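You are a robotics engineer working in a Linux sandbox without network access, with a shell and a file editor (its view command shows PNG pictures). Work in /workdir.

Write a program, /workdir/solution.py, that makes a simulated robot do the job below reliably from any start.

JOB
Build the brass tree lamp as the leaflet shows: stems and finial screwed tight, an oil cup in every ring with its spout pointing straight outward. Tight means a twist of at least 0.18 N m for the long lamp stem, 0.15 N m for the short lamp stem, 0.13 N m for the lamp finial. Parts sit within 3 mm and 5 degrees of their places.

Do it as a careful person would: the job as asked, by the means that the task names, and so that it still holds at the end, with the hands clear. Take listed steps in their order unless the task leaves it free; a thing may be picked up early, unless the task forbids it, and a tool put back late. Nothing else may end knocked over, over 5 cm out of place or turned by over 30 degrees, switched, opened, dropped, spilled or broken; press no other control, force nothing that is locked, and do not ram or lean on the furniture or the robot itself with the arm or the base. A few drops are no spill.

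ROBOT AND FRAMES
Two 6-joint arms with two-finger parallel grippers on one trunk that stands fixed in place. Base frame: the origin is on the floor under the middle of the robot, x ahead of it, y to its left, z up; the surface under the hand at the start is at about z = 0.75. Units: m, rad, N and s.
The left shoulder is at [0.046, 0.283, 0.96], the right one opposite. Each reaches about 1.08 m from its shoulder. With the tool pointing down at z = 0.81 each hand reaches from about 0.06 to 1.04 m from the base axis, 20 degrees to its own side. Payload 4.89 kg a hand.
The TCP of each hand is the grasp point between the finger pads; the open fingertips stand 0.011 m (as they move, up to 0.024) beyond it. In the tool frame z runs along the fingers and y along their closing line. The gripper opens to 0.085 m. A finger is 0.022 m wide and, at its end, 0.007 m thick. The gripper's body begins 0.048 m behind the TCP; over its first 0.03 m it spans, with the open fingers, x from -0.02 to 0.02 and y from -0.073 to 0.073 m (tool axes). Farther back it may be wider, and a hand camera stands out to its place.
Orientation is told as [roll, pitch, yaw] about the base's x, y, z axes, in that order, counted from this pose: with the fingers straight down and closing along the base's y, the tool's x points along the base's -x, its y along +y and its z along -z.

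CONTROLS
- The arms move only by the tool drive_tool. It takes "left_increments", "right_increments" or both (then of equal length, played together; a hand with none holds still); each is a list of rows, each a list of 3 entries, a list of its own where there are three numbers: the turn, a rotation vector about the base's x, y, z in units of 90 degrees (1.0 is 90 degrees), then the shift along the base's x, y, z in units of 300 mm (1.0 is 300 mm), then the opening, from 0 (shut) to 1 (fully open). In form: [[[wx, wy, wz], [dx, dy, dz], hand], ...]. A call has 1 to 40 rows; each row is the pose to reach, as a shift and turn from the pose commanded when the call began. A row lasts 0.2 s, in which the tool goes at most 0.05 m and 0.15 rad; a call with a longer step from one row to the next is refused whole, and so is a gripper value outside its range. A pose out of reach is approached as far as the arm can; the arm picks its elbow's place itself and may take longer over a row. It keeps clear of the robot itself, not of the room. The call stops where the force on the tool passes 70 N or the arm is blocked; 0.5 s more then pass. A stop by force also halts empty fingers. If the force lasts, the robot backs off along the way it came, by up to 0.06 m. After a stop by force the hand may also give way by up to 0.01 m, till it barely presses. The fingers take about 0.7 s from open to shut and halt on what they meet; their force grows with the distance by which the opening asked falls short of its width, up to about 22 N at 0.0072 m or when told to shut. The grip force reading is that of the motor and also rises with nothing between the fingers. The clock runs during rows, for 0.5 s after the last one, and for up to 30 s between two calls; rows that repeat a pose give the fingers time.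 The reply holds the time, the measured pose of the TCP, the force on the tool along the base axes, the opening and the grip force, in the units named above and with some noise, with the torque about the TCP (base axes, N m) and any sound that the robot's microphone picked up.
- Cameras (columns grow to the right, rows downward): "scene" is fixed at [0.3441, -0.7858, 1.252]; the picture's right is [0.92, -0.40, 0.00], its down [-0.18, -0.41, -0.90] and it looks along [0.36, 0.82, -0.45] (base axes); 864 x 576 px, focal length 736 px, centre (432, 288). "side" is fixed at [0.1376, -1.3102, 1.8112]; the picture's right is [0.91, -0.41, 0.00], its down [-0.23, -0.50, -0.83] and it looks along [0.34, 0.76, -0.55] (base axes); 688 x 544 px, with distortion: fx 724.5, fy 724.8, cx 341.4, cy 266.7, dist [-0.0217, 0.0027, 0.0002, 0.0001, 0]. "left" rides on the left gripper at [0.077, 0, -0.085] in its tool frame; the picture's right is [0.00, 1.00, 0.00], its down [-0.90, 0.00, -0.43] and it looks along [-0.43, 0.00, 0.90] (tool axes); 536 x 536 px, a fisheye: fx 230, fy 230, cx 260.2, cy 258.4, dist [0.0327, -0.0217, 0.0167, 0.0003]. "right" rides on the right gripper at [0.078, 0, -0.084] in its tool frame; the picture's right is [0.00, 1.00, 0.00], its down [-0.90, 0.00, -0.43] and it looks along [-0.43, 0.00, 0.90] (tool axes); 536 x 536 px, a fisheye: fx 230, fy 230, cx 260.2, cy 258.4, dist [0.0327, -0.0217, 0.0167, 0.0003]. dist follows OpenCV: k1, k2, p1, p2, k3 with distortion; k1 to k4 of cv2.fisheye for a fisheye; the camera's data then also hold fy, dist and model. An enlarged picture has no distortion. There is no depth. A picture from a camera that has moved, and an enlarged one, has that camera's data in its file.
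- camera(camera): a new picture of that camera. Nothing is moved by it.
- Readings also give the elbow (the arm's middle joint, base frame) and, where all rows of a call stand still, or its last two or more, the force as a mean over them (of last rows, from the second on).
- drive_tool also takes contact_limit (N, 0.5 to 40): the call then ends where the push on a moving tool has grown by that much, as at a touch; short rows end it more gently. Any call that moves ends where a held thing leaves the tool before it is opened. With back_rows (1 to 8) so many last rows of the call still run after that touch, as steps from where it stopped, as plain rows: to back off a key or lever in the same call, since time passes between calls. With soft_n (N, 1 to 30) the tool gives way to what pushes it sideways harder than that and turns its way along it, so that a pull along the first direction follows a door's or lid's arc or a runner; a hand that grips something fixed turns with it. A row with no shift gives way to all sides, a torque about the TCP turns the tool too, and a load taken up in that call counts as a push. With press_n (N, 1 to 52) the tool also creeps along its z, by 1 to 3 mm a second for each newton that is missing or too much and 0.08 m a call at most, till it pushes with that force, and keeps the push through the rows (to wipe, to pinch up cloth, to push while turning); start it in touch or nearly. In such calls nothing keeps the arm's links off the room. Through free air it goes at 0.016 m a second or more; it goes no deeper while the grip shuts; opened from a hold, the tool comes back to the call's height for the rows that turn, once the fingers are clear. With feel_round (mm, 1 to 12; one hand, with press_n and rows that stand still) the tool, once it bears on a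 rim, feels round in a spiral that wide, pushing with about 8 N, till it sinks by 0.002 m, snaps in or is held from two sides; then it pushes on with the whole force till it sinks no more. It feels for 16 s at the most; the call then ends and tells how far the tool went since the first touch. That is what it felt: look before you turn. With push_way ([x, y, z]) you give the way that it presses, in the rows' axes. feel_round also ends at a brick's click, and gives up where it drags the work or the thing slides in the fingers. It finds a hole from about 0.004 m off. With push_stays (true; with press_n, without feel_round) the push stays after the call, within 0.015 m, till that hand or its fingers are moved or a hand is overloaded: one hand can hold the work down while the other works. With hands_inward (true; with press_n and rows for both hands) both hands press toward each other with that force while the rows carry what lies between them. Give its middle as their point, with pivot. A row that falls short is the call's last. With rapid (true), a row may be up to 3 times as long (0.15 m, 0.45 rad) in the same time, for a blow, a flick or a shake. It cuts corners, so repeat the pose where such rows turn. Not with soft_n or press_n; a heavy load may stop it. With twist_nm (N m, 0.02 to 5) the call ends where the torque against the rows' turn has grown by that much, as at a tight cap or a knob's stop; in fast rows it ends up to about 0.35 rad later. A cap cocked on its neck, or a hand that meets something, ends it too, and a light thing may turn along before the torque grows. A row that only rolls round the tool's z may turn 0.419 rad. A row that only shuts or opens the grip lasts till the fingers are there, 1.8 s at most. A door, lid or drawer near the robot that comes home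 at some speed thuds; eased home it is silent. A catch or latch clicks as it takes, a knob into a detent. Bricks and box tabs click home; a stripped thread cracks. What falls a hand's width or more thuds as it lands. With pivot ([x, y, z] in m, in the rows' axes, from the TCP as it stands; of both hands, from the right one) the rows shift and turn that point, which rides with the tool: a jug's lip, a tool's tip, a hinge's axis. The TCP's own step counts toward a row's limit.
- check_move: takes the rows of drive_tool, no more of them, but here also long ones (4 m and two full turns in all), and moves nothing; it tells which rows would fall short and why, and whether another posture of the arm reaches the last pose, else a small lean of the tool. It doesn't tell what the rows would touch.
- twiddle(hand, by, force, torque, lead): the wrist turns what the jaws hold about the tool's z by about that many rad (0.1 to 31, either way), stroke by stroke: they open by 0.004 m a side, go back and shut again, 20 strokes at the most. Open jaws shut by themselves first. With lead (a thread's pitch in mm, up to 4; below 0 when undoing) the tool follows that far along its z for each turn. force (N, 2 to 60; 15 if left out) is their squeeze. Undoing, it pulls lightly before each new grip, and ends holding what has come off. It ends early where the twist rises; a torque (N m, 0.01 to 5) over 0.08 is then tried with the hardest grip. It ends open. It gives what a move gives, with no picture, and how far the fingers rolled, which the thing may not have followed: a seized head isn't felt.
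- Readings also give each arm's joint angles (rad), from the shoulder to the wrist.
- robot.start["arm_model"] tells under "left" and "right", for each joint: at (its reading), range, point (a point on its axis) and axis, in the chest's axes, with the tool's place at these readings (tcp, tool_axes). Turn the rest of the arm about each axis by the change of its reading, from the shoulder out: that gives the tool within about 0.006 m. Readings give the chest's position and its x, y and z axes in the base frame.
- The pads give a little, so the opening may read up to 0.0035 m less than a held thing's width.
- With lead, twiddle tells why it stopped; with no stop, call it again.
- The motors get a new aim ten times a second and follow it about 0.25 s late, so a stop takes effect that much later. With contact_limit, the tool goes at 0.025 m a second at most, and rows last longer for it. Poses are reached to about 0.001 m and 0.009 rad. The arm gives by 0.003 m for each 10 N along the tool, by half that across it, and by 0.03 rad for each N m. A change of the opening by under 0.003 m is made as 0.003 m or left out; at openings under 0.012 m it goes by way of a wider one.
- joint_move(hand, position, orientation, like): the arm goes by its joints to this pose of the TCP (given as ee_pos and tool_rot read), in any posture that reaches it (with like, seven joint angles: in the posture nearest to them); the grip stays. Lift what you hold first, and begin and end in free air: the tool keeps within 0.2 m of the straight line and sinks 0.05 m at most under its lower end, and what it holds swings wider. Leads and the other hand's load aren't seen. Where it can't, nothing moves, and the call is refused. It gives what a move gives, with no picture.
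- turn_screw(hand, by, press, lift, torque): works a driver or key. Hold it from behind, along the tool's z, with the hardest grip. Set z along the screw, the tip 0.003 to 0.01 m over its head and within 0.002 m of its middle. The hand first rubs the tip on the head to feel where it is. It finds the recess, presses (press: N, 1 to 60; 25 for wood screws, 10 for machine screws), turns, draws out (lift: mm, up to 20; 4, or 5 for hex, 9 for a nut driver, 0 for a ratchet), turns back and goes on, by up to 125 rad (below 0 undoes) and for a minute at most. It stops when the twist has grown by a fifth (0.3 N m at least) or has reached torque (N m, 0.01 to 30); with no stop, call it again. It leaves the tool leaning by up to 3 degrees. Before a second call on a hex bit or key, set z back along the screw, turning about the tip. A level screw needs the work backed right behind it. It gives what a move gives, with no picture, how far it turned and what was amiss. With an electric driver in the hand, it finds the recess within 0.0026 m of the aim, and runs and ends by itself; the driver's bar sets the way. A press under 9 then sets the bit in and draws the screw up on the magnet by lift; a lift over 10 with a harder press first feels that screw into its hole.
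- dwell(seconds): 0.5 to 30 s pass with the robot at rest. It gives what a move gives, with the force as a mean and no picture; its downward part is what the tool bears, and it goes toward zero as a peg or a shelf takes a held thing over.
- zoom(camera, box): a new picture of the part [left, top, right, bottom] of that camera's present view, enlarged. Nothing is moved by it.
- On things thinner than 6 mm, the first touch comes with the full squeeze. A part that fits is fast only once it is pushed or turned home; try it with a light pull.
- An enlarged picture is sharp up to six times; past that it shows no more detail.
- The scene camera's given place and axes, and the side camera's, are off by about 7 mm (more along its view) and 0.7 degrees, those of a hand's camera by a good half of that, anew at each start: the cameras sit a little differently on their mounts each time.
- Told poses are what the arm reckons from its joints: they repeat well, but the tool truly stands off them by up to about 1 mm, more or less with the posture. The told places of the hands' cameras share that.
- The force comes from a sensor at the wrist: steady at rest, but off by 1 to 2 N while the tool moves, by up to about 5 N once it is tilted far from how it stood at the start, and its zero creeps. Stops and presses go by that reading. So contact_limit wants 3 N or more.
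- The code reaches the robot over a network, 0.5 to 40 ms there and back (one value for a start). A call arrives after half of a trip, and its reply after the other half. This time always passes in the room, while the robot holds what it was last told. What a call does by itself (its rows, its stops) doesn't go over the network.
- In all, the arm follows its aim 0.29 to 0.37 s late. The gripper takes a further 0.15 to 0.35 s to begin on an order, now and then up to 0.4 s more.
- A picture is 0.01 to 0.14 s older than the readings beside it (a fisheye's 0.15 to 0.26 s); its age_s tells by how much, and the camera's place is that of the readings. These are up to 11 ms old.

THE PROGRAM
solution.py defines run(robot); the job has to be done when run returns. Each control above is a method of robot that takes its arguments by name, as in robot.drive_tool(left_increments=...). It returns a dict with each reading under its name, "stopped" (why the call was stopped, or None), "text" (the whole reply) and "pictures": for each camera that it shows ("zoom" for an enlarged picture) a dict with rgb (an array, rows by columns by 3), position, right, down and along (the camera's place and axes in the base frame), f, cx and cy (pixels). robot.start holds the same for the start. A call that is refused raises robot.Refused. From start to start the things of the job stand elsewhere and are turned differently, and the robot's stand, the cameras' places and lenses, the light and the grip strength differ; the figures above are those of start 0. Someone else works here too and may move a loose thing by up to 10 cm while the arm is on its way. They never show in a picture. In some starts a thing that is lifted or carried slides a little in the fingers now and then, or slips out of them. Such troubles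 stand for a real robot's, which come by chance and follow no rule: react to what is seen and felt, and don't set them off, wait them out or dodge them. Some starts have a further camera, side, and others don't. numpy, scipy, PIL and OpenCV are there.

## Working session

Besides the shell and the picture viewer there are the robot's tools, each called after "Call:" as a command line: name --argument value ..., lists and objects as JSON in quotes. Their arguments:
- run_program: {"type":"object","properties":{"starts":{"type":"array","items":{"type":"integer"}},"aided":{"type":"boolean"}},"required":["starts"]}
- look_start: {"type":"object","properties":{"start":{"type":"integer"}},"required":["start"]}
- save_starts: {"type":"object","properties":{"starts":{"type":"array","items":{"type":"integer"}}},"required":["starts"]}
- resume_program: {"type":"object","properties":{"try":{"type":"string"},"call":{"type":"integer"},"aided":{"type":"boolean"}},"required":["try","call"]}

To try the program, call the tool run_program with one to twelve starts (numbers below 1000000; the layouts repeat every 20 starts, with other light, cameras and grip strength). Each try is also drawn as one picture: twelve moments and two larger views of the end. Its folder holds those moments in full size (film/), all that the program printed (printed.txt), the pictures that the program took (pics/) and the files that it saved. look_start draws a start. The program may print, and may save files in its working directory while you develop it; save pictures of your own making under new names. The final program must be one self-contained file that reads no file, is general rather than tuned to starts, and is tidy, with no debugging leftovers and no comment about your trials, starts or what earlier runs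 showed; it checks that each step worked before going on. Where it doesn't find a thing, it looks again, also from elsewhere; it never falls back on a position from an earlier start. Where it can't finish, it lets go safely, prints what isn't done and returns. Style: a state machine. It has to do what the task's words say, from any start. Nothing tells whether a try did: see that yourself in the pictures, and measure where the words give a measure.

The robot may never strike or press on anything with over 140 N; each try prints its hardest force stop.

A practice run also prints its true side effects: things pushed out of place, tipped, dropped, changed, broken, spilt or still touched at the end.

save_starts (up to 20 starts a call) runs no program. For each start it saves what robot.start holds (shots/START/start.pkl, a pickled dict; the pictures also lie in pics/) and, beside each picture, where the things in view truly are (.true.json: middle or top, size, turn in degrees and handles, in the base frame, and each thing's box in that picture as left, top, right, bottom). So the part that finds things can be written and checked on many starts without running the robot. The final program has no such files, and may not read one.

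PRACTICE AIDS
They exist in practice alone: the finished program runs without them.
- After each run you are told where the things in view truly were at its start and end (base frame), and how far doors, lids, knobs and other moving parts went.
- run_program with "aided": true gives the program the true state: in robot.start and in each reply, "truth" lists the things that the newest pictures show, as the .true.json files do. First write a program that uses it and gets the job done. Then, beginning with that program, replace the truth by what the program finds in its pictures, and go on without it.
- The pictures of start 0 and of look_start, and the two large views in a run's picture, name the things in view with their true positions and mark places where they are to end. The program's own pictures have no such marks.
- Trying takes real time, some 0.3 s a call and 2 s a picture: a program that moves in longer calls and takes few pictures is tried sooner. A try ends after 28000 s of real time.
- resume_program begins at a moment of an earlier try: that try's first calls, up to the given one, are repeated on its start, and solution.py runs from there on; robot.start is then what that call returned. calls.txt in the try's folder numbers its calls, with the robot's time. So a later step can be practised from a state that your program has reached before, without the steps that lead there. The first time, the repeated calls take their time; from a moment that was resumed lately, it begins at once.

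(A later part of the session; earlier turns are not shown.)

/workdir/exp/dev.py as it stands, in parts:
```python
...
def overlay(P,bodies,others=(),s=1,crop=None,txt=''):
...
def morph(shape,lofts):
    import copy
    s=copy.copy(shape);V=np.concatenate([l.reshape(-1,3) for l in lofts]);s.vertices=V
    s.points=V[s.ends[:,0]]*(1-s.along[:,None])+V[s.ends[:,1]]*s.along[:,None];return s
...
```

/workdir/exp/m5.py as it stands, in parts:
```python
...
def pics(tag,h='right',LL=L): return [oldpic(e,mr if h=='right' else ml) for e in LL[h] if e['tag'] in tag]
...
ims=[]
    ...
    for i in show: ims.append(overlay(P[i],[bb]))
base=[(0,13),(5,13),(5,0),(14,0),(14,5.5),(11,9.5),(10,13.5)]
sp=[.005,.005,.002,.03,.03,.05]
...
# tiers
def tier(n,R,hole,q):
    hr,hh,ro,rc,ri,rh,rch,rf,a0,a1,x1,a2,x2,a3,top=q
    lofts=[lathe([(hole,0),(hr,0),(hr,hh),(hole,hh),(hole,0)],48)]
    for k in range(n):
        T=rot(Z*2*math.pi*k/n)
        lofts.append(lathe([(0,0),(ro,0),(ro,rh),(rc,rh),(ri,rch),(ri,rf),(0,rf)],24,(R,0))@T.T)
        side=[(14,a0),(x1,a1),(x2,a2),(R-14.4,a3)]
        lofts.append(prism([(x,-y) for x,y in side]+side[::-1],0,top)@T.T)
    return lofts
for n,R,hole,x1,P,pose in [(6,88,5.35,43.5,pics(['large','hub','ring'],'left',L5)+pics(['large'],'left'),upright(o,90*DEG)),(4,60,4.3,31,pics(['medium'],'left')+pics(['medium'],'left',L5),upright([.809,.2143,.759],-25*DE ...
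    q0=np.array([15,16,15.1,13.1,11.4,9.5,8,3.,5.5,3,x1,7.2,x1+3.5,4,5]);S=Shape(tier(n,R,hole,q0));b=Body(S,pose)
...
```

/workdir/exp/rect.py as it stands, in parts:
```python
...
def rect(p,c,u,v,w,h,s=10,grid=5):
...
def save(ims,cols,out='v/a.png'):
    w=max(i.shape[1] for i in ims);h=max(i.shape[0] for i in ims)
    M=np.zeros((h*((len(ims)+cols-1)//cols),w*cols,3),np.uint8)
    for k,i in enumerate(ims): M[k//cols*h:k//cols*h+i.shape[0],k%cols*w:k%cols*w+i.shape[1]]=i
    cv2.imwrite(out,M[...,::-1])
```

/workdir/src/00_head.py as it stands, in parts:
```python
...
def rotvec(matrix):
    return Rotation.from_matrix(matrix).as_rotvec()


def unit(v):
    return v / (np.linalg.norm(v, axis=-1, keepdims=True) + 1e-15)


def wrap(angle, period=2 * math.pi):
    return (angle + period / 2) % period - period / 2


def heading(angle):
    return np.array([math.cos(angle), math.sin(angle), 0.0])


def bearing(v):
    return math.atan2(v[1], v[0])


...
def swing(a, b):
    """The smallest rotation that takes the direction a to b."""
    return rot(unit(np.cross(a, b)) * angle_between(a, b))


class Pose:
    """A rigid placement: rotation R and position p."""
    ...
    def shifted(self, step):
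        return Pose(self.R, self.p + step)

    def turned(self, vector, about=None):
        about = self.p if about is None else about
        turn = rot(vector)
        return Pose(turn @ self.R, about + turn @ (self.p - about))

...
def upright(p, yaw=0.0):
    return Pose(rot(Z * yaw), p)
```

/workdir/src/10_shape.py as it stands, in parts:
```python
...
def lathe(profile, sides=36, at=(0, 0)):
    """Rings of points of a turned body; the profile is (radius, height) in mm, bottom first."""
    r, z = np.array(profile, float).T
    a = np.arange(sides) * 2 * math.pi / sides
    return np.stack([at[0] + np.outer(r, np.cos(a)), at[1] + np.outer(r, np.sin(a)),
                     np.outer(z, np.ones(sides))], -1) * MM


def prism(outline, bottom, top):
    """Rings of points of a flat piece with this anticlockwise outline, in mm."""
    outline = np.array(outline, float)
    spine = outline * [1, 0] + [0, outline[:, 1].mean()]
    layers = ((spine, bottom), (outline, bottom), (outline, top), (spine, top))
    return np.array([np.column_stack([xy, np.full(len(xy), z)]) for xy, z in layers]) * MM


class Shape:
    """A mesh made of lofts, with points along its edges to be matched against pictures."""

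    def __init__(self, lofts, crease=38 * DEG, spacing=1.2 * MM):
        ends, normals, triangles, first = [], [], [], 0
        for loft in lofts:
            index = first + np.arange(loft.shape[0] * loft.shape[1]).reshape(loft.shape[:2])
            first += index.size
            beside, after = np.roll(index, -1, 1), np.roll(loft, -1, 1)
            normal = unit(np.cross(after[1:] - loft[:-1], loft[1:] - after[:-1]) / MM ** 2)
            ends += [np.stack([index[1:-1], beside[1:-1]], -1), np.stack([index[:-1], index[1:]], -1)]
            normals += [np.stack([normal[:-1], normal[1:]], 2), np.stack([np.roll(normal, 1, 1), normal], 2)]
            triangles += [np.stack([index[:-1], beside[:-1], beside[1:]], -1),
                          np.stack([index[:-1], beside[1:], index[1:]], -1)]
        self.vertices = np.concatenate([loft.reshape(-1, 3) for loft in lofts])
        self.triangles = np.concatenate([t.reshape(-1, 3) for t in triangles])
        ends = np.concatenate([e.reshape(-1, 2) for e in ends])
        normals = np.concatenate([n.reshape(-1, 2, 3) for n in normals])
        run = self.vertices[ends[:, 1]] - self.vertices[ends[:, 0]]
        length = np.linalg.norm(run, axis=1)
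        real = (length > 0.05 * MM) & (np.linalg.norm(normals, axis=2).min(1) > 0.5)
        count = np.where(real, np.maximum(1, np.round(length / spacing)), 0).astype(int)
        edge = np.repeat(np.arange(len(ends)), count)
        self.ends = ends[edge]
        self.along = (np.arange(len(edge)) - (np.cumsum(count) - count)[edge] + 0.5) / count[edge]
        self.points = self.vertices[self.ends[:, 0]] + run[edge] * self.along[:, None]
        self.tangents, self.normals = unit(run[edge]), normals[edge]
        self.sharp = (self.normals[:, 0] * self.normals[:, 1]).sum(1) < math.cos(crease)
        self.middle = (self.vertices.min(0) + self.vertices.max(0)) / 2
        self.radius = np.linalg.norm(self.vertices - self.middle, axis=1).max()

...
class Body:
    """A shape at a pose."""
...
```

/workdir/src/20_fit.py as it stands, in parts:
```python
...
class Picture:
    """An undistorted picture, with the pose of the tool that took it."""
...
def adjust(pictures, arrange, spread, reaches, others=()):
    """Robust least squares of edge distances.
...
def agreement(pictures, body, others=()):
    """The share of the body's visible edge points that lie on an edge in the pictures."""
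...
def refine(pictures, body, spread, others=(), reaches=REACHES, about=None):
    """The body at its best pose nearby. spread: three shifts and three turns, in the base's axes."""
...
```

View /workdir/v/a.png

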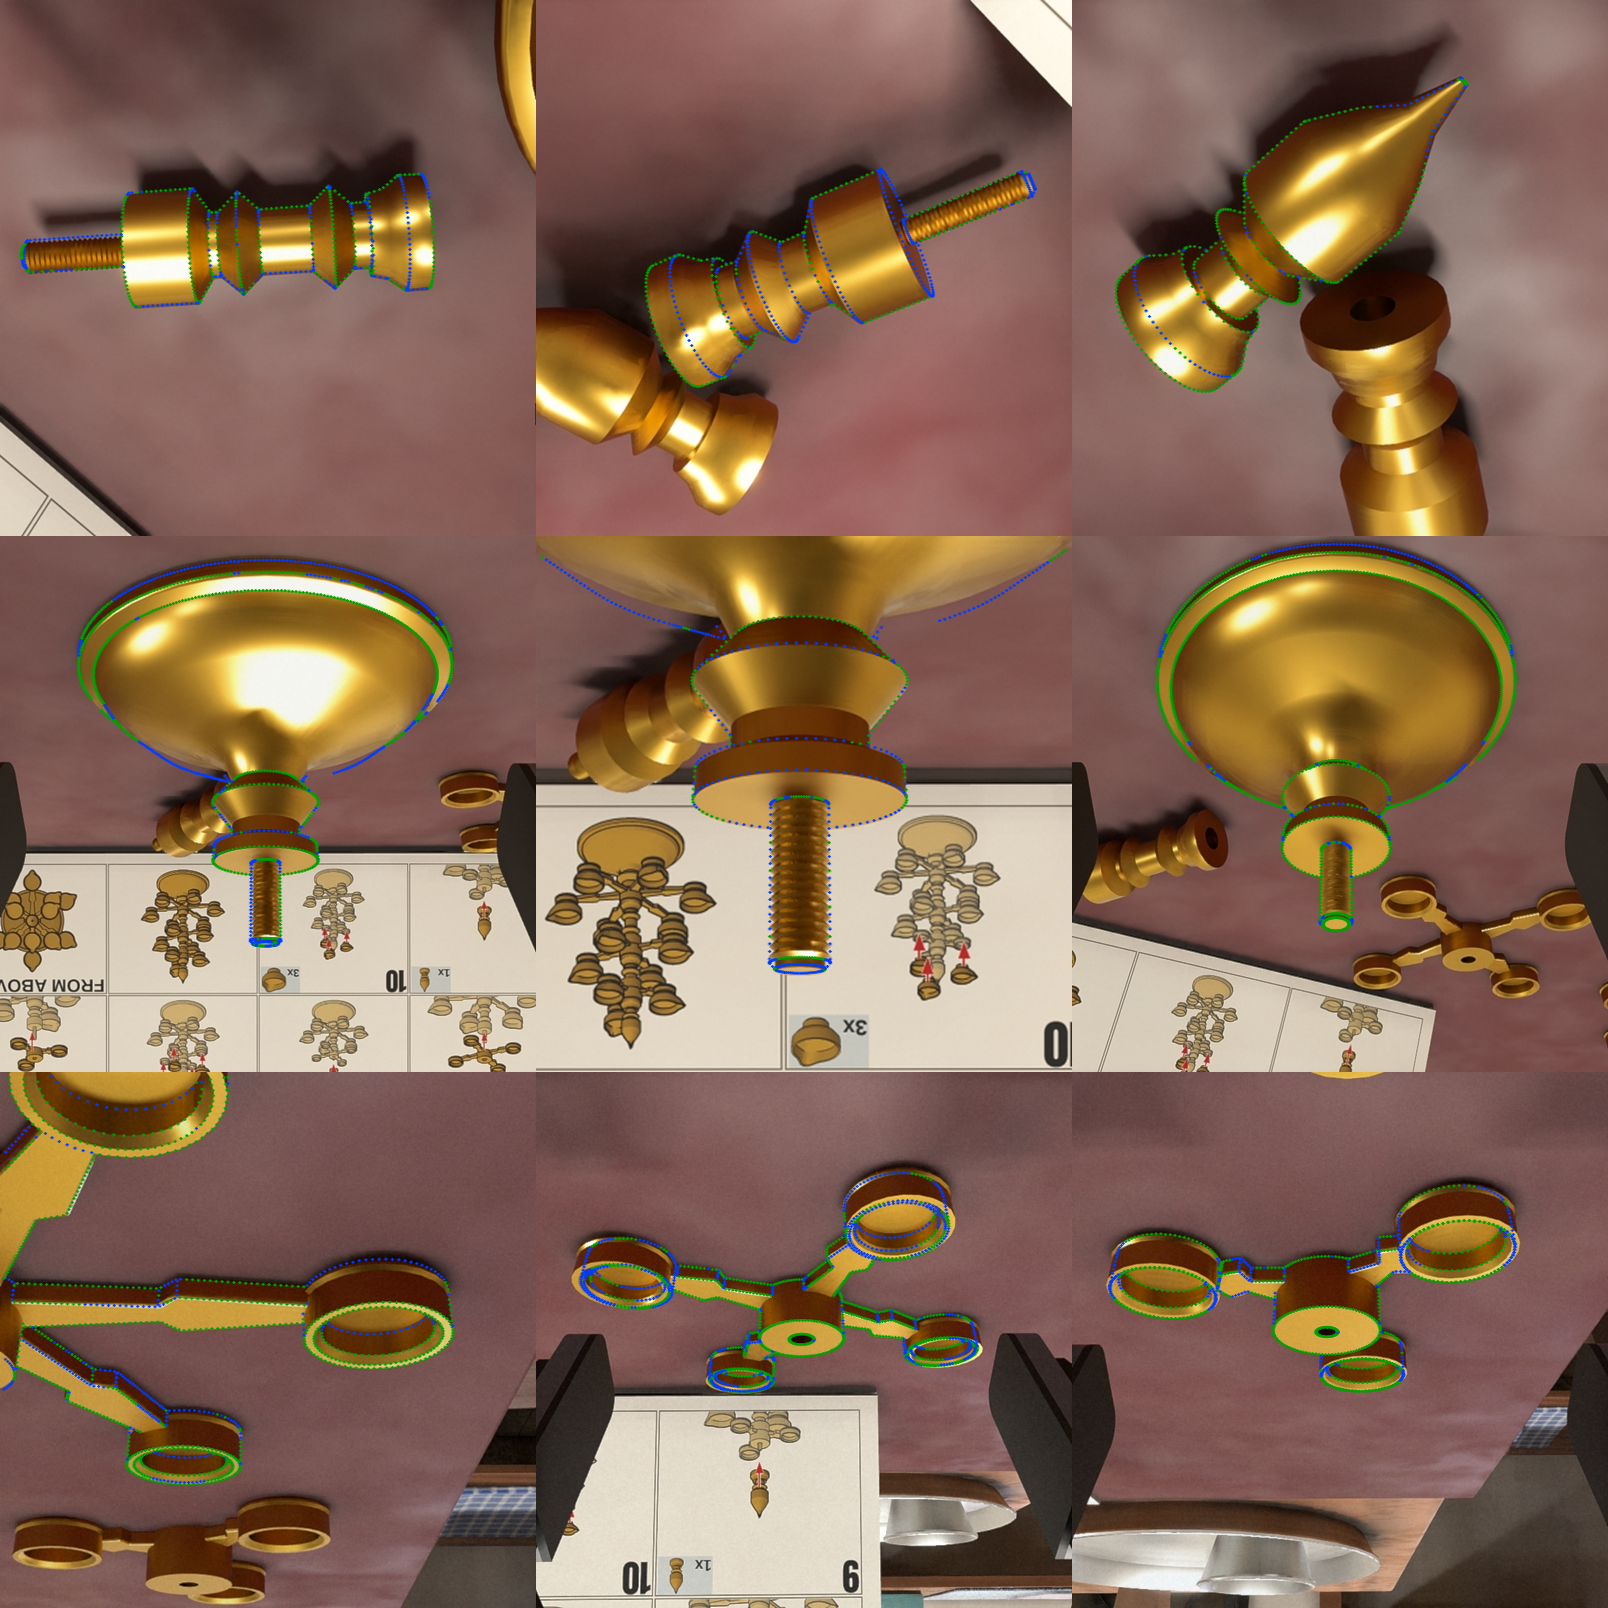

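```bash
cd /workdir; python3 - <<'EOF'
src=open('exp/m5.py').read()
head=src[:src.index('base=[(0,13)')]
tier=src[src.index('def tier('):src.index('for n,R,hole,x1')]
exec(head);exec(tier)
def recentre(P,b):
    for p in P:
        bb=refine([p],b,[.0005]*3+[0]*3,reaches=REACHES[2:]);d=b.pose.p-bb.pose.p
        p.camera=p.camera.shifted(d)
def shapefit(P,prof,pose,sides,reach,n=3):
    prof=np.array(prof,float);free=np.ones(prof.shape,bool);free[prof[:,0]==0,0]=False;free[prof[:,1]==0,1]=False
    for it in range(n):
        S=Shape([lathe(prof,sides)],crease=42*DEG);b=Body(S,pose)
        if it==0 and pose.tilt>1: b=refine(P,b,[.002,.002,.001,.03,.03,.03]);pose=b.pose
        recentre(P,b)
        def arrange(x):
            q=prof.copy();q[free]+=x;arrange.q=q
            return [Body(morph(S,[lathe(q,sides)]),pose)],None
        x=adjust(P,arrange,[1.5]*free.sum(),reach if it==0 else REACHES[2:]);bb=arrange(x)[0][0];prof=arrange.q
    print([tuple(v) for v in prof.round(1).tolist()],np.array([agreement([p],bb) for p in P]))
    return bb
P=pics(['foot','neck'])
bb=shapefit(P,[(0,0),(72,0),(72,4),(70,6),(66,6.5),(60,14),(45,24),(28,32),(17,37),(11,45),(19,52),(12,61),(12,68),(18,68),(18,74),(4.8,74),(4.8,100),(4,101),(0,101)],upright([.6713,.05,.7603]),72,[3*MM]*3+list(REACHES))
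ims+=[overlay(P[i],[bb]) for i in (0,1,2)]
for n,Rs,hole,x1,P,pose in [(4,(63,64,65),4.35,31,pics(['medium'],'left')+pics(['medium'],'left',L5),upright([.809,.2146,.759],-25*DEG)),(3,(46,47,48),3.35,23.3,pics(['small'],'left')+pics(['small'],'left',L5),upright([.830,.394,.759],135*DEG))]:
  for R in Rs:
    q0=np.array([15,16,15.1,13.1,11.5,9.5,8,3.,5.5,3.2,x1,7.3,x1+3.8,4,4.3]);S=Shape(tier(n,R,hole,q0));b=Body(S,pose)
    b=refine(P,b,[.002,.002,.0002,0,0,.02]);recentre(P,b)
    def arrange(x): return [Body(morph(S,tier(n,R+x[4],hole+x[5],q0+x[6:])),upright(b.pose.p+x[:3],b.pose.yaw+x[3]))],None
    x=adjust(P,arrange,[.001,.001,.0003,.01,1]+[.3]*16,list(REACHES[2:])+[.4*MM]*3);bb=arrange(x)[0][0]
    print(n,round(R+x[4],2),round(hole+x[5],2),(q0+x[6:]).round(1),bb.pose.p*1000,np.array([agreement([p],bb) for p in P]))
from PIL import Image
im=np.array(Image.open('runs/004_start1/pics/004_zoom.png').convert('RGB'))
q=np.float32([[1211-864,873-576],[1485-864,827-576],[1590-864,1117-576],[1313-864,1178-576]])
im2=np.array(Image.open('runs/004_start1/pics/006_zoom.png').convert('RGB'))
import json
p=pics(['foot'])[0]
ims.append(cv2.warpPerspective(im,cv2.getPerspectiveTransform(q,np.float32([[0,0],[536,0],[536,500],[0,500]])),(536,536)))
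rect.save(ims,4)
EOF
```

```text
[(0.0, 0.0), (72.8, 0.0), (71.7, 4.2), (71.3, 5.1), (66.0, 6.8), (62.9, 13.1), (45.1, 23.3), (27.6, 31.0), (16.3, 36.5), (12.0, 45.0), (19.0, 52.9), (12.0, 61.3), (12.0, 68.0), (18.0, 68.9), (18.1, 74.0), (4.9, 74.3), (4.9, 98.7), (4.0, 101.0), (0.0, 101.0)] [0.768 0.807 0.838 0.873 0.815 0.95 ]
4 63.9 4.38 [15.  15.9 15.1 13.1 11.6  9.6  8.1  2.9  5.6  3.3 31.   7.4 34.8  4.1  4.3] [809.102 214.479 758.969] [0.858 0.896 0.83  0.836 0.828]
4 63.95 4.38 [15.  16.  15.1 13.1 11.6  9.6  8.1  2.9  5.6  3.3 31.   7.4 34.9  4.1  4.2] [809.129 214.474 758.931] [0.87  0.89  0.83  0.841 0.818]
4 63.98 4.39 [15.  15.9 15.1 13.1 11.6  9.7  8.1  2.9  5.6  3.3 31.   7.4 34.8  4.1  4.3] [809.143 214.477 758.947] [0.863 0.897 0.847 0.833 0.823]
3 46.01 3.38 [15.  15.8 15.1 13.1 11.6  9.7  8.1  2.8  5.5  3.1 23.2  7.4 27.   4.   4.3] [829.216 394.061 758.655] [0.828 0.886 0.809 0.789 0.812]
3 47.02 3.34 [15.  15.9 15.1 13.1 11.6  9.6  8.   3.   5.5  3.2 23.3  7.3 27.1  4.   4.3] [830.065 393.514 758.866] [0.465 0.388 0.418 0.518 0.466]
3 47.81 3.38 [15.  16.  15.  13.3 11.5  9.5  7.9  3.   5.4  3.2 23.2  7.2 27.   4.   4.3] [829.099 394.105 758.853] [0.444 0.648 0.516 0.519 0.541]
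```

View /workdir/v/a.png

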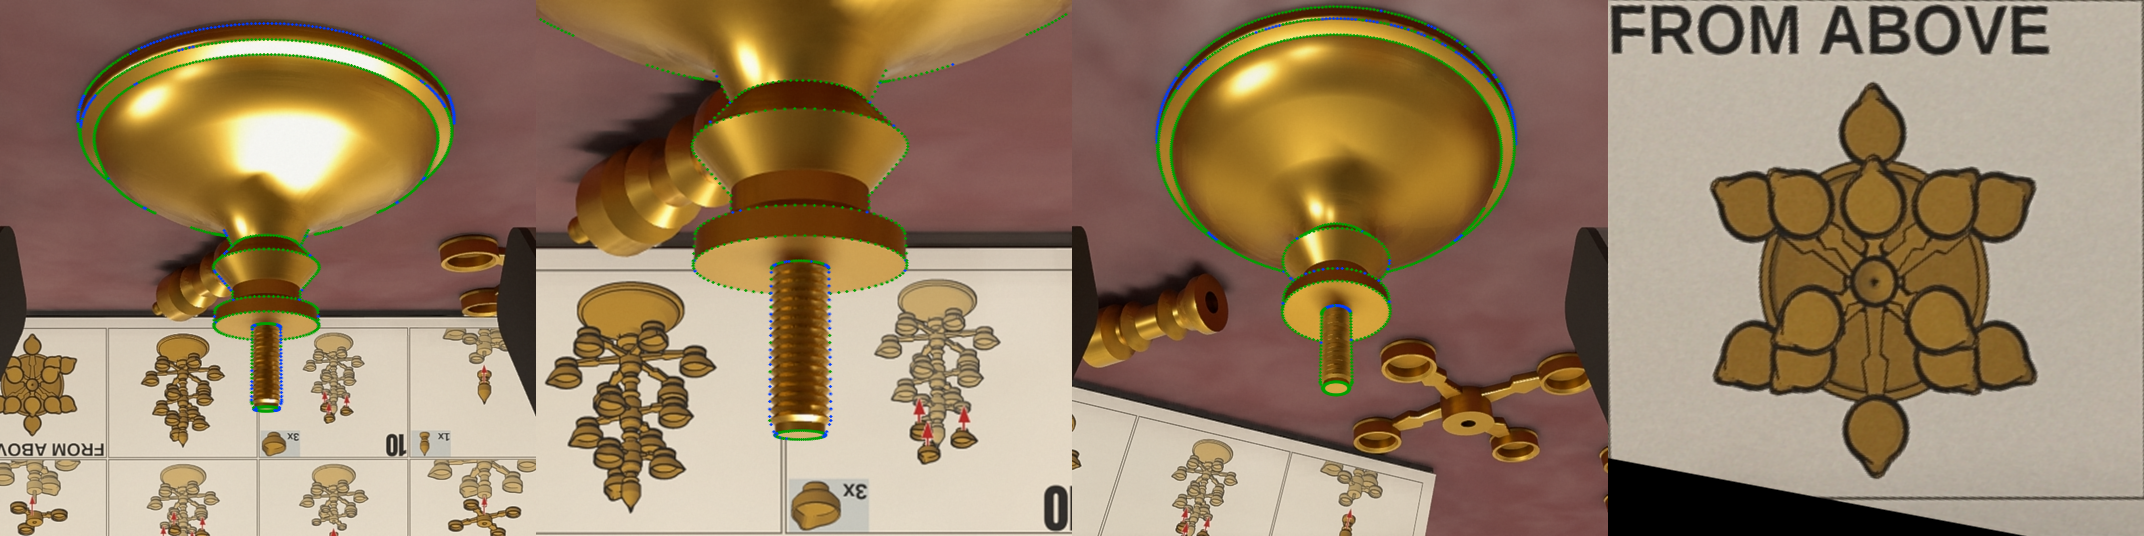

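```bash
cd /workdir; sed -i 's/crease=38 \* DEG/crease=42 * DEG/' src/10_shape.py; cat > src/15_parts.py <<'EOF'

# ---------------------------------------------------------------- the lamp's parts (profiles in mm)

HUB_HEIGHT, HUB_RADIUS = 16 * MM, 15 * MM
RING_FLOOR, RING_HEIGHT = 3 * MM, 9.6 * MM
CUP_HEIGHT, CUP_RADIUS = 25.5 * MM, 20.5 * MM
STEM_RADIUS = 14 * MM


class Foot(Shape):
    name = 'lamp foot'
    shoulder, height = 75 * MM, 102 * MM

    def __init__(self):
        super().__init__([lathe([
            (0, 0), (72, 0), (72, 5), (70.5, 6.7), (66, 7.8), (62.5, 14), (45, 24.3), (27.6, 32), (16.3, 37.5),
            (12, 46), (19, 53.9), (12, 62.3), (12, 69.9), (18, 69.9), (18, 75), (4.8, 75), (4.8, 100.5),
            (4, 102), (0, 102)], 72)])


class Tier(Shape):
    """A hub with arms that end in rings; the first arm lies along x. turn is its angle in the leaflet."""
    shoulder = HUB_HEIGHT

    def __init__(self, name, arms, reach, bore, waist, turn):
        self.name, self.arms, self.reach, self.turn = name, arms, reach * MM, turn * DEG
        self.period = 2 * math.pi / arms
        ring = lathe([(0, 0), (15.1, 0), (15.1, 9.6), (13.1, 9.6), (11.5, 8.1), (11.5, 3), (0, 3)], 24, (reach, 0))
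        side = [(14, 5.5), (waist, 3.2), (waist + 3.9, 7.3), (reach - 14.4, 4)]
        arm = prism([(x, -y) for x, y in side] + side[::-1], 0, 4.3)
        hub = lathe([(bore, 8), (bore, 0), (15, 0), (15, 16), (bore, 16), (bore, 8)], 48)
        super().__init__([hub] + [piece @ rot(Z * k * self.period).T for k in range(arms) for piece in (ring, arm)])

    def seat(self, ring):
        """Where a cup sits in this ring, its spout (x) pointing outward."""
        return upright(self.reach * heading(ring * self.period) + RING_FLOOR * Z, ring * self.period)


class Spindle(Shape):
    """A stem or the finial: bored and tapped below, with a plain band for the fingers."""

    def __init__(self, name, bore, pitch, twist, band, profile):
        self.name, self.pitch, self.twist = name, pitch, twist
        self.band_radius, self.band_bottom, self.shoulder = np.array(band) * MM
        self.height = profile[-1][1] * MM
        collar = [(0, 13), (bore, 13), (bore, 0), (14, 0), (14, 5.4), (10.9, 9.4), (10, 13.3)]
        super().__init__([lathe(collar + profile)])


class Cup(Shape):
    name = 'oil cup'

    def __init__(self):
        loft = lathe([(0, 0), (10.4, 0), (10.4, 7.2), (13.5, 8.8), (20.25, 17.1), (20.5, 25.5), (18.9, 25.5),
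                      (17, 17.7), (9, 11), (0, 10)], 48)
        spout = np.exp(-(wrap(np.arange(48) * math.pi / 24) / 0.302) ** 2)
        loft[..., :2] *= (1 + 0.422 * np.outer([0, 0, 0, 0, 0.38, 1, 1, 0.38, 0, 0], spout))[..., None]
        super().__init__([loft], crease=60 * DEG)


FOOT, CUP = Foot(), Cup()
TIERS = [Tier('large lamp tier', 6, 88, 5.38, 43.2, 0),
         Tier('medium lamp tier', 4, 64, 4.38, 31, 45),
         Tier('small lamp tier', 3, 46, 3.38, 23.2, 0)]
SPINDLES = [
    Spindle('long lamp stem', 5.2, 1.5, 0.18, (14, 55.3, 70.7), [
        (8, 13.3), (8, 17.3), (12.5, 22.2), (8, 27.1), (8, 39.3), (12.5, 44.3), (8, 49.3), (8, 51.3), (14, 55.3),
        (14, 70.7), (3.8, 70.7), (3.8, 96.2), (2.9, 97.2), (0, 97.2)]),
    Spindle('short lamp stem', 4.1, 1.25, 0.15, (14, 37.6, 52.8), [
        (8, 13.3), (8, 17.6), (12.5, 22.6), (8, 27.6), (8, 33.3), (14, 37.6), (14, 52.8), (2.8, 52.8), (2.8, 78.5),
        (2, 79.4), (0, 79.4)]),
    Spindle('lamp finial', 3.1, 1.0, 0.13, (13, 32.1, 46.1), [
        (7, 13.3), (7, 20.3), (11, 23.2), (7, 26.4), (13, 32.1), (13, 46.1), (8.2, 54.8), (3.1, 62.1), (0.8, 72),
        (0, 72)])]

EOF
cat > src/30_hand.py <<'EOF'

# ---------------------------------------------------------------- arms and hands

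DOWN = np.diag([-1.0, 1.0, -1.0])
FULL_OPENING = 85.3 * MM
TOLD_MOUNT = Pose(np.array([[0, 1, 0], [-0.90286, 0, -0.42993], [-0.42993, 0, 0.90286]]).T, (0.0769, 0, -0.0843))


def fingertip(opening):
    """How far the pads reach beyond the TCP."""
    return np.interp(opening / MM, [0, 30, 41, 51, 70, 85], [19, 18.7, 17.6, 16, 11.5, 6]) * MM


def gripper_boxes(opening):
    """The gripper as boxes in the tool frame: (box, low or high corner, axis)."""
    half, tip = opening / 2 / MM, fingertip(opening) / MM
    side = [[(-11, half, tip - 12), (11, half + 7, tip)],
            [(-11, half, tip - 38), (11, half + 11.5, tip - 9)],
            [(-19, half, tip - 56), (19, min(half + 38, 73), tip - 38)],
            [(-20, 0, -100), (20, 73, tip - 56)]]
    side[-1][1] = (20, 73, min(tip - 56, -48))
    other = [[(x0, -y1, z0), (x1, -y0, z1)] for (x0, y0, z0), (x1, y1, z1) in side]
    rest = [[(-38, -38, -200), (38, 38, -88)], [(30, -15, -122), (98, 15, -76)], [(-55, -22, -122), (-30, 22, -78)]]
    return np.array(side + other + rest, float) * MM


def box_loft(low, high):
    (x0, y0, z0), (x1, y1, z1) = low / MM, high / MM
    return prism([(x0, y0), (x1, y0), (x1, y1), (x0, y1)], z0, z1)


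def box_corners(boxes):
    return np.stack([boxes[:, [i, j, k], [0, 1, 2]] for i in (0, 1) for j in (0, 1) for k in (0, 1)], 1).reshape(-1, 3)


def box_distance(points, boxes):
    if not len(points):
        return 1.0
    outside = np.maximum(boxes[:, None, 0] - points, points - boxes[:, None, 1])
    return math.sqrt((np.maximum(outside, 0) ** 2).sum(2).min())


def segment_distance(points, a, b):
    share = np.clip((points - a) @ (b - a) / ((b - a) @ (b - a)), 0, 1)
    return np.linalg.norm(points - a - share[:, None] * (b - a), axis=1).min(initial=1.0)


class Arm:
    """Elbow-up kinematics of one arm, measured from the robot's own description of it."""

    def __init__(self, start, side):
        model = start['arm_model'][side]
        points = np.array(model['point']) + start['chest position']
        across = np.array(model['axis'][1])
        flat = points - np.outer(points @ across, across)
        self.base = points[0]
        self.upper_arm, self.forearm = np.linalg.norm(flat[3] - flat[1]), np.linalg.norm(flat[4] - flat[3])
        self.offset, self.wrist = (points[6] - points[0]) @ across, np.linalg.norm(flat[6, :2] - flat[4, :2])
        self.tool = np.linalg.norm(points[5] - start['chest position'] - model['tcp'] + self.wrist * unit(
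            np.cross(across, Z)))
        self.roll_limit = model['range'][6][1] - 0.06

    def wrist_frame(self, p, axis):
        """The wrist's place, the direction across the arm's plane, and the axis of the last joint but one."""
        wrist = p - self.tool * axis
        out = (wrist - self.base)[:2]
        forward = bearing(out) - math.asin(np.clip(self.offset / np.linalg.norm(out), -1, 1))
        across = heading(forward + math.pi / 2)
        return wrist, across, unit(np.cross(axis, across))

    def roll(self, pose):
        """The angle of the last joint."""
        ahead = self.wrist_frame(pose.p, pose.axis)[2]
        return math.atan2(np.cross(ahead, pose.R[:, 0]) @ pose.axis, -ahead @ pose.R[:, 0])

    def posed(self, p, axis, roll):
        x = rot(-axis * roll) @ -self.wrist_frame(p, axis)[2]
        return Pose(np.column_stack([x, np.cross(axis, x), axis]), p)

    def slack(self, pose):
        """How much farther the arm could stretch; negative where the pose can't be had."""
        wrist, across, ahead = self.wrist_frame(pose.p, pose.axis)
        span = np.linalg.norm(wrist - self.wrist * ahead - self.offset * across - self.base)
        if abs(self.roll(pose)) > self.roll_limit or abs(pose.axis @ across) > 0.9 or span < 0.3:
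            return -1.0
        return self.upper_arm + self.forearm - 0.006 - span

    def links(self, pose):
        """The wrist and forearm as capsules: two ends and a radius each."""
        wrist, across, ahead = self.wrist_frame(pose.p, pose.axis)
        knuckle = wrist - self.wrist * ahead
        line = knuckle - self.offset * across - self.base
        span = min(np.linalg.norm(line), self.upper_arm + self.forearm)
        bend = math.acos(min(1.0, (self.upper_arm ** 2 + span ** 2 - self.forearm ** 2) / (2 * self.upper_arm * span)))
        elbow = self.base + self.upper_arm * (rot(-across * bend) @ unit(line))
        return [(wrist + 0.09 * pose.axis, wrist - 0.03 * pose.axis, 0.046), (wrist, knuckle - 0.03 * ahead, 0.046),
                (knuckle, self.base + line, 0.048), (self.base + line, elbow, 0.05)]

    def between(self, a, b, step, turn):
        """Poses from a (left out) to b, the last joint turning the way that its range allows."""
        roll_a, roll_b = self.roll(a), self.roll(b)
        lean = rotvec(swing(a.axis, b.axis))
        spin = abs(roll_b - roll_a) + np.linalg.norm(lean) + abs(wrap(bearing(b.p - self.base) - bearing(a.p - self.base)))
        count = int(max(np.linalg.norm(b.p - a.p) / step, spin / turn)) + 1
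        return [self.posed(a.p + s * (b.p - a.p), rot(s * lean) @ a.axis, roll_a + s * (roll_b - roll_a))
                for s in np.arange(1, count + 1) / count]


class Trouble(Exception):
    """A step didn't work; the state machine decides how to go on."""


class Hand:
    """One arm with its gripper and camera. Poses are in the frame of the camera's told place."""

    def __init__(self, robot, side):
        self.robot, self.side, self.arm = robot, side, Arm(robot.start, side)
        self.reading, self.lens = robot.start, robot.start['pictures'][side]
        self.mount, self.bias = TOLD_MOUNT, np.zeros(3)
        self.asked = FULL_OPENING
        self.load = None
        self.tool_of(self.lens)

    def read(self, name):
        return np.array(self.reading[f'{self.side}_{name}'], float)

    @property
    def pose(self):
        return Pose(Rotation.from_euler('xyz', self.read('tool_rot')).as_matrix() @ DOWN, self.read('ee_pos') + self.bias)

    @property
    def opening(self):
        return float(self.read('opening'))

    def tool_of(self, data):
        axes = Rotation.from_matrix(np.column_stack([data['right'], data['down'], data['along']])).as_matrix()
        tool = Pose(axes, data['position']) @ TOLD_MOUNT.inv()
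        self.bias = tool.p - self.read('ee_pos')
        return tool

    def follow(self, poses, **options):
        """Drives through the poses, one a row. Returns why it was stopped, or None."""
        poses, grip = list(poses), min(1.0, max(0.0, self.asked / FULL_OPENING))
        while poses:
            here, rows = self.pose, []
            while poses and len(rows) < 40:
                turn = rotvec(poses[0].R @ here.R.T)
                if np.linalg.norm(turn) > 2.9:
                    break
                rows.append([(turn / (math.pi / 2)).tolist(), ((poses.pop(0).p - here.p) / 0.3).tolist(), grip])
            self.reading = self.robot.drive_tool(**{f'{self.side}_increments': rows}, **options)
            if self.reading['stopped']:
                return self.reading['stopped']
        return None

    def rows_through(self, goals, step, turn=0.13):
        """Rows along straight legs to the goals, easing in at the start and out at the end."""
        poses = [self.pose]
        for goal in goals:
            poses += self.arm.between(poses[-1], goal, step / 4, turn / 4)
        ramp = [1, 2, 3] if len(poses) > 12 else [1] * min(2, (len(poses) - 1) // 2)
        first, last = np.cumsum(ramp, dtype=int), len(poses) - 1 - np.cumsum([0] + ramp)[::-1]
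        start = first[-1] if ramp else 0
        middle = np.linspace(start, last[0], math.ceil((last[0] - start) / 4) + 1).round().astype(int)
        return [poses[i] for i in sorted({*first, *middle, *last} - {0})]

    def move(self, *goals, step=0.04, rest=2, **options):
        return self.follow(self.rows_through(goals, step) + [goals[-1]] * rest, **options)

    def settle(self, goal):
        """Goes to the goal and takes out what is left of the error."""
        stopped = self.move(goal, step=0.02)
        if not stopped and np.linalg.norm(self.pose.p - goal.p) > 0.25 * MM:
            stopped = self.move(goal)
        return stopped

    def set_opening(self, opening):
        self.asked = min(opening, FULL_OPENING)
        self.follow([self.pose] * 3)

    def wait(self, seconds=0.5):
        self.reading = self.robot.dwell(seconds=seconds)

    def picture(self, centre, radius):
        """An enlarged picture of a ball of this radius round the centre."""
        camera = self.pose @ self.mount
        sight = camera.inv()(centre)
        spread = math.asin(min(radius / np.linalg.norm(sight), 0.8))
        rim = rot(unit(np.cross(sight, X)) * spread) @ sight
        rays = unit(np.array([rot(unit(sight) * a) @ rim for a in np.arange(8) * math.pi / 4]))
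        angle = np.arccos(rays[:, 2]).clip(0, 1.05)
        bent = angle * np.polyval([*self.lens['dist'][::-1], 1], angle ** 2)
        pixels = self.lens['f'] * bent[:, None] * unit(rays[:, :2]) + (self.lens['cx'], self.lens['cy'])
        box = np.concatenate([pixels.min(0) - 1, pixels.max(0) + 1]).clip(0, self.lens['rgb'].shape[0] - 1)
        data = self.robot.zoom(camera=self.side, box=box.round().astype(int).tolist())['pictures']['zoom']
        tool = self.tool_of(data)
        blockers = [Body(Shape([box_loft(*b) for b in gripper_boxes(self.opening)[:8]], spacing=1.0), tool)]
        return Picture(data, tool, self.mount, blockers)

    def eye_on(self, point, distance, side, slant, lean=0.0):
        """The tool pose that puts the camera on this side of the point, slanted so far from overhead."""
        R = rot(Z * (side + math.pi)) @ rot(-Y * lean) @ DOWN
        eye = point + distance * (math.sin(slant) * heading(side) + math.cos(slant) * Z)
        return Pose(R, eye - R @ self.mount.p)

EOF
cat > exp/collect.py <<'EOF'

import pickle, os
def run(robot):
    print(os.getcwd(), os.path.exists('/workdir/exp'))
    hands=[Hand(robot,'left'),Hand(robot,'right')]
    for h in hands: print(vars(h.arm), h.arm.roll(h.pose), h.read('joint angles')[6])
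    foot=np.array([t['centre'] for t in robot.start['truth'] if t['name']=='lamp foot'][0]);foot[2]=0.759
    log={}
    for h,s in zip(hands,(1,-1)):
        o=hands[s>0]
        o.move(Pose(DOWN,[0.45,-s*0.45,1.08]))
        L=log[h.side]=[]
        def shot(tag,c,r):
            P=h.picture(c,r);L.append((tag,dict(rgb=P.raw,f=P.f,cx=P.centre[0]+.5,cy=P.centre[1]+.5),P.tool.R,P.tool.p,h.opening))
        h.move(Pose(DOWN,[0.6,s*0.1,1.06]));shot('wide',np.array([.7,0,.76]),.28)
        home=bearing(h.arm.base-foot)
        for side,d,slant,lean in [(0,.34,.05,0),(-1.9,.25,.35,0),(-0.9,.27,.95,.5),(0,.23,.6,0),(0.9,.27,.95,.5),(1.9,.25,.35,0),(2.7,.22,.15,-.0)]:
            g=h.eye_on(foot+Z*.04,d,home+side,slant,lean)
            if h.arm.slack(g)<0: print('skip',h.side,side,round(h.arm.slack(g),3));continue
            top=max(h.pose.p[2],g.p[2],0.93)
            st=h.move(Pose(h.pose.R,[*h.pose.p[:2],top]),Pose(g.R,[*g.p[:2],top]),g)
            if st: print(st)
            shot('foot',foot+Z*.04,.09)
        h.move(h.pose.shifted(Z*.08))
        for x,y in [(-.12,.12),(-.12,.36),(.12,.36),(.12,.12)]:
            g=Pose(DOWN,foot+[x+.04,s*y,.26])
            while h.arm.slack(g)<0.01: g=g.shifted(-.01*unit((g.p-h.arm.base)*[1,1,0]))
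            st=h.move(g)
            if st: print(st)
            shot('survey',foot+[.08,s*.23,0],.24)
        h.move(Pose(DOWN,[0.6,s*0.3,1.06]))
    pickle.dump(dict(log=log,truth=robot.start['truth']),open('log.pkl','wb'))
EOF
cat > build.sh <<'EOF'
#!/bin/bash
# usage: build.sh [extra files appended for development]
cd /workdir
cat src/*.py "$@" > solution.py
if [ $# -gt 0 ]; then sed -i 's/^        self.nearness_maps = {}$/        self.nearness_maps = {}; self.raw = data["rgb"]/' solution.py; fi
python3 -m py_compile solution.py
EOF
chmod +x build.sh; ./build.sh exp/collect.py; python3 - <<'EOF'
exec(open('/workdir/exp/dev.py').read())
s=pickle.load(open('shots/0/start.pkl','rb'))
class R: start=s
for side in ('left','right'):
    h=Hand(R,side);print(vars(h.arm),h.arm.roll(h.pose),h.read('joint angles')[6],h.arm.links(h.pose)[3],h.read('elbow'))
    p=h.arm.posed(h.pose.p,h.pose.axis,h.arm.roll(h.pose));print(abs(p.R-h.pose.R).max())
    g=h.pose.turned(Z*2).shifted(X*.2);print(h.arm.roll(g),[round(r.p[0],3) for r in h.rows_through([g],.04)][:6],len(h.rows_through([h.pose.shifted(X*.001)],.04)),len(h.rows_through([h.pose.shifted(X*.05)],.04)))
EOF
```

```text
{'base': array([0.06, 0.42, 0.96]), 'upper_arm': np.float64(0.4249871982028902), 'forearm': np.float64(0.39192398410358986), 'offset': np.float64(-0.13401305999999996), 'wrist': np.float64(0.09992871388716885), 'tool': np.float64(0.24210000623965208), 'roll_limit': 2.99433} 0.09997757621592768 0.099 (array([0.419, 0.384, 1.324]), array([0.034, 0.423, 1.384]), 0.05) [0.034 0.416 1.384]
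1.2212453270876722e-15
2.069639769141132 [np.float64(0.508), np.float64(0.514), np.float64(0.524), np.float64(0.536), np.float64(0.548), np.float64(0.558)] 1 5
{'base': array([ 0.06, -0.42,  0.96]), 'upper_arm': np.float64(0.4249896086109898), 'forearm': np.float64(0.3920035400371661), 'offset': np.float64(0.13411524999999996), 'wrist': np.float64(0.10018344774809905), 'tool': np.float64(0.24180037104607113), 'roll_limit': 2.99433} -0.2214726215800105 0.223 (array([ 0.464, -0.329,  1.305]), array([ 0.089, -0.413,  1.384]), 0.05) [ 0.088 -0.406  1.384]
9.992007221626409e-16
1.840689881383333 [np.float64(0.535), np.float64(0.541), np.float64(0.55), np.float64(0.562), np.float64(0.574), np.float64(0.585)] 1 5
```

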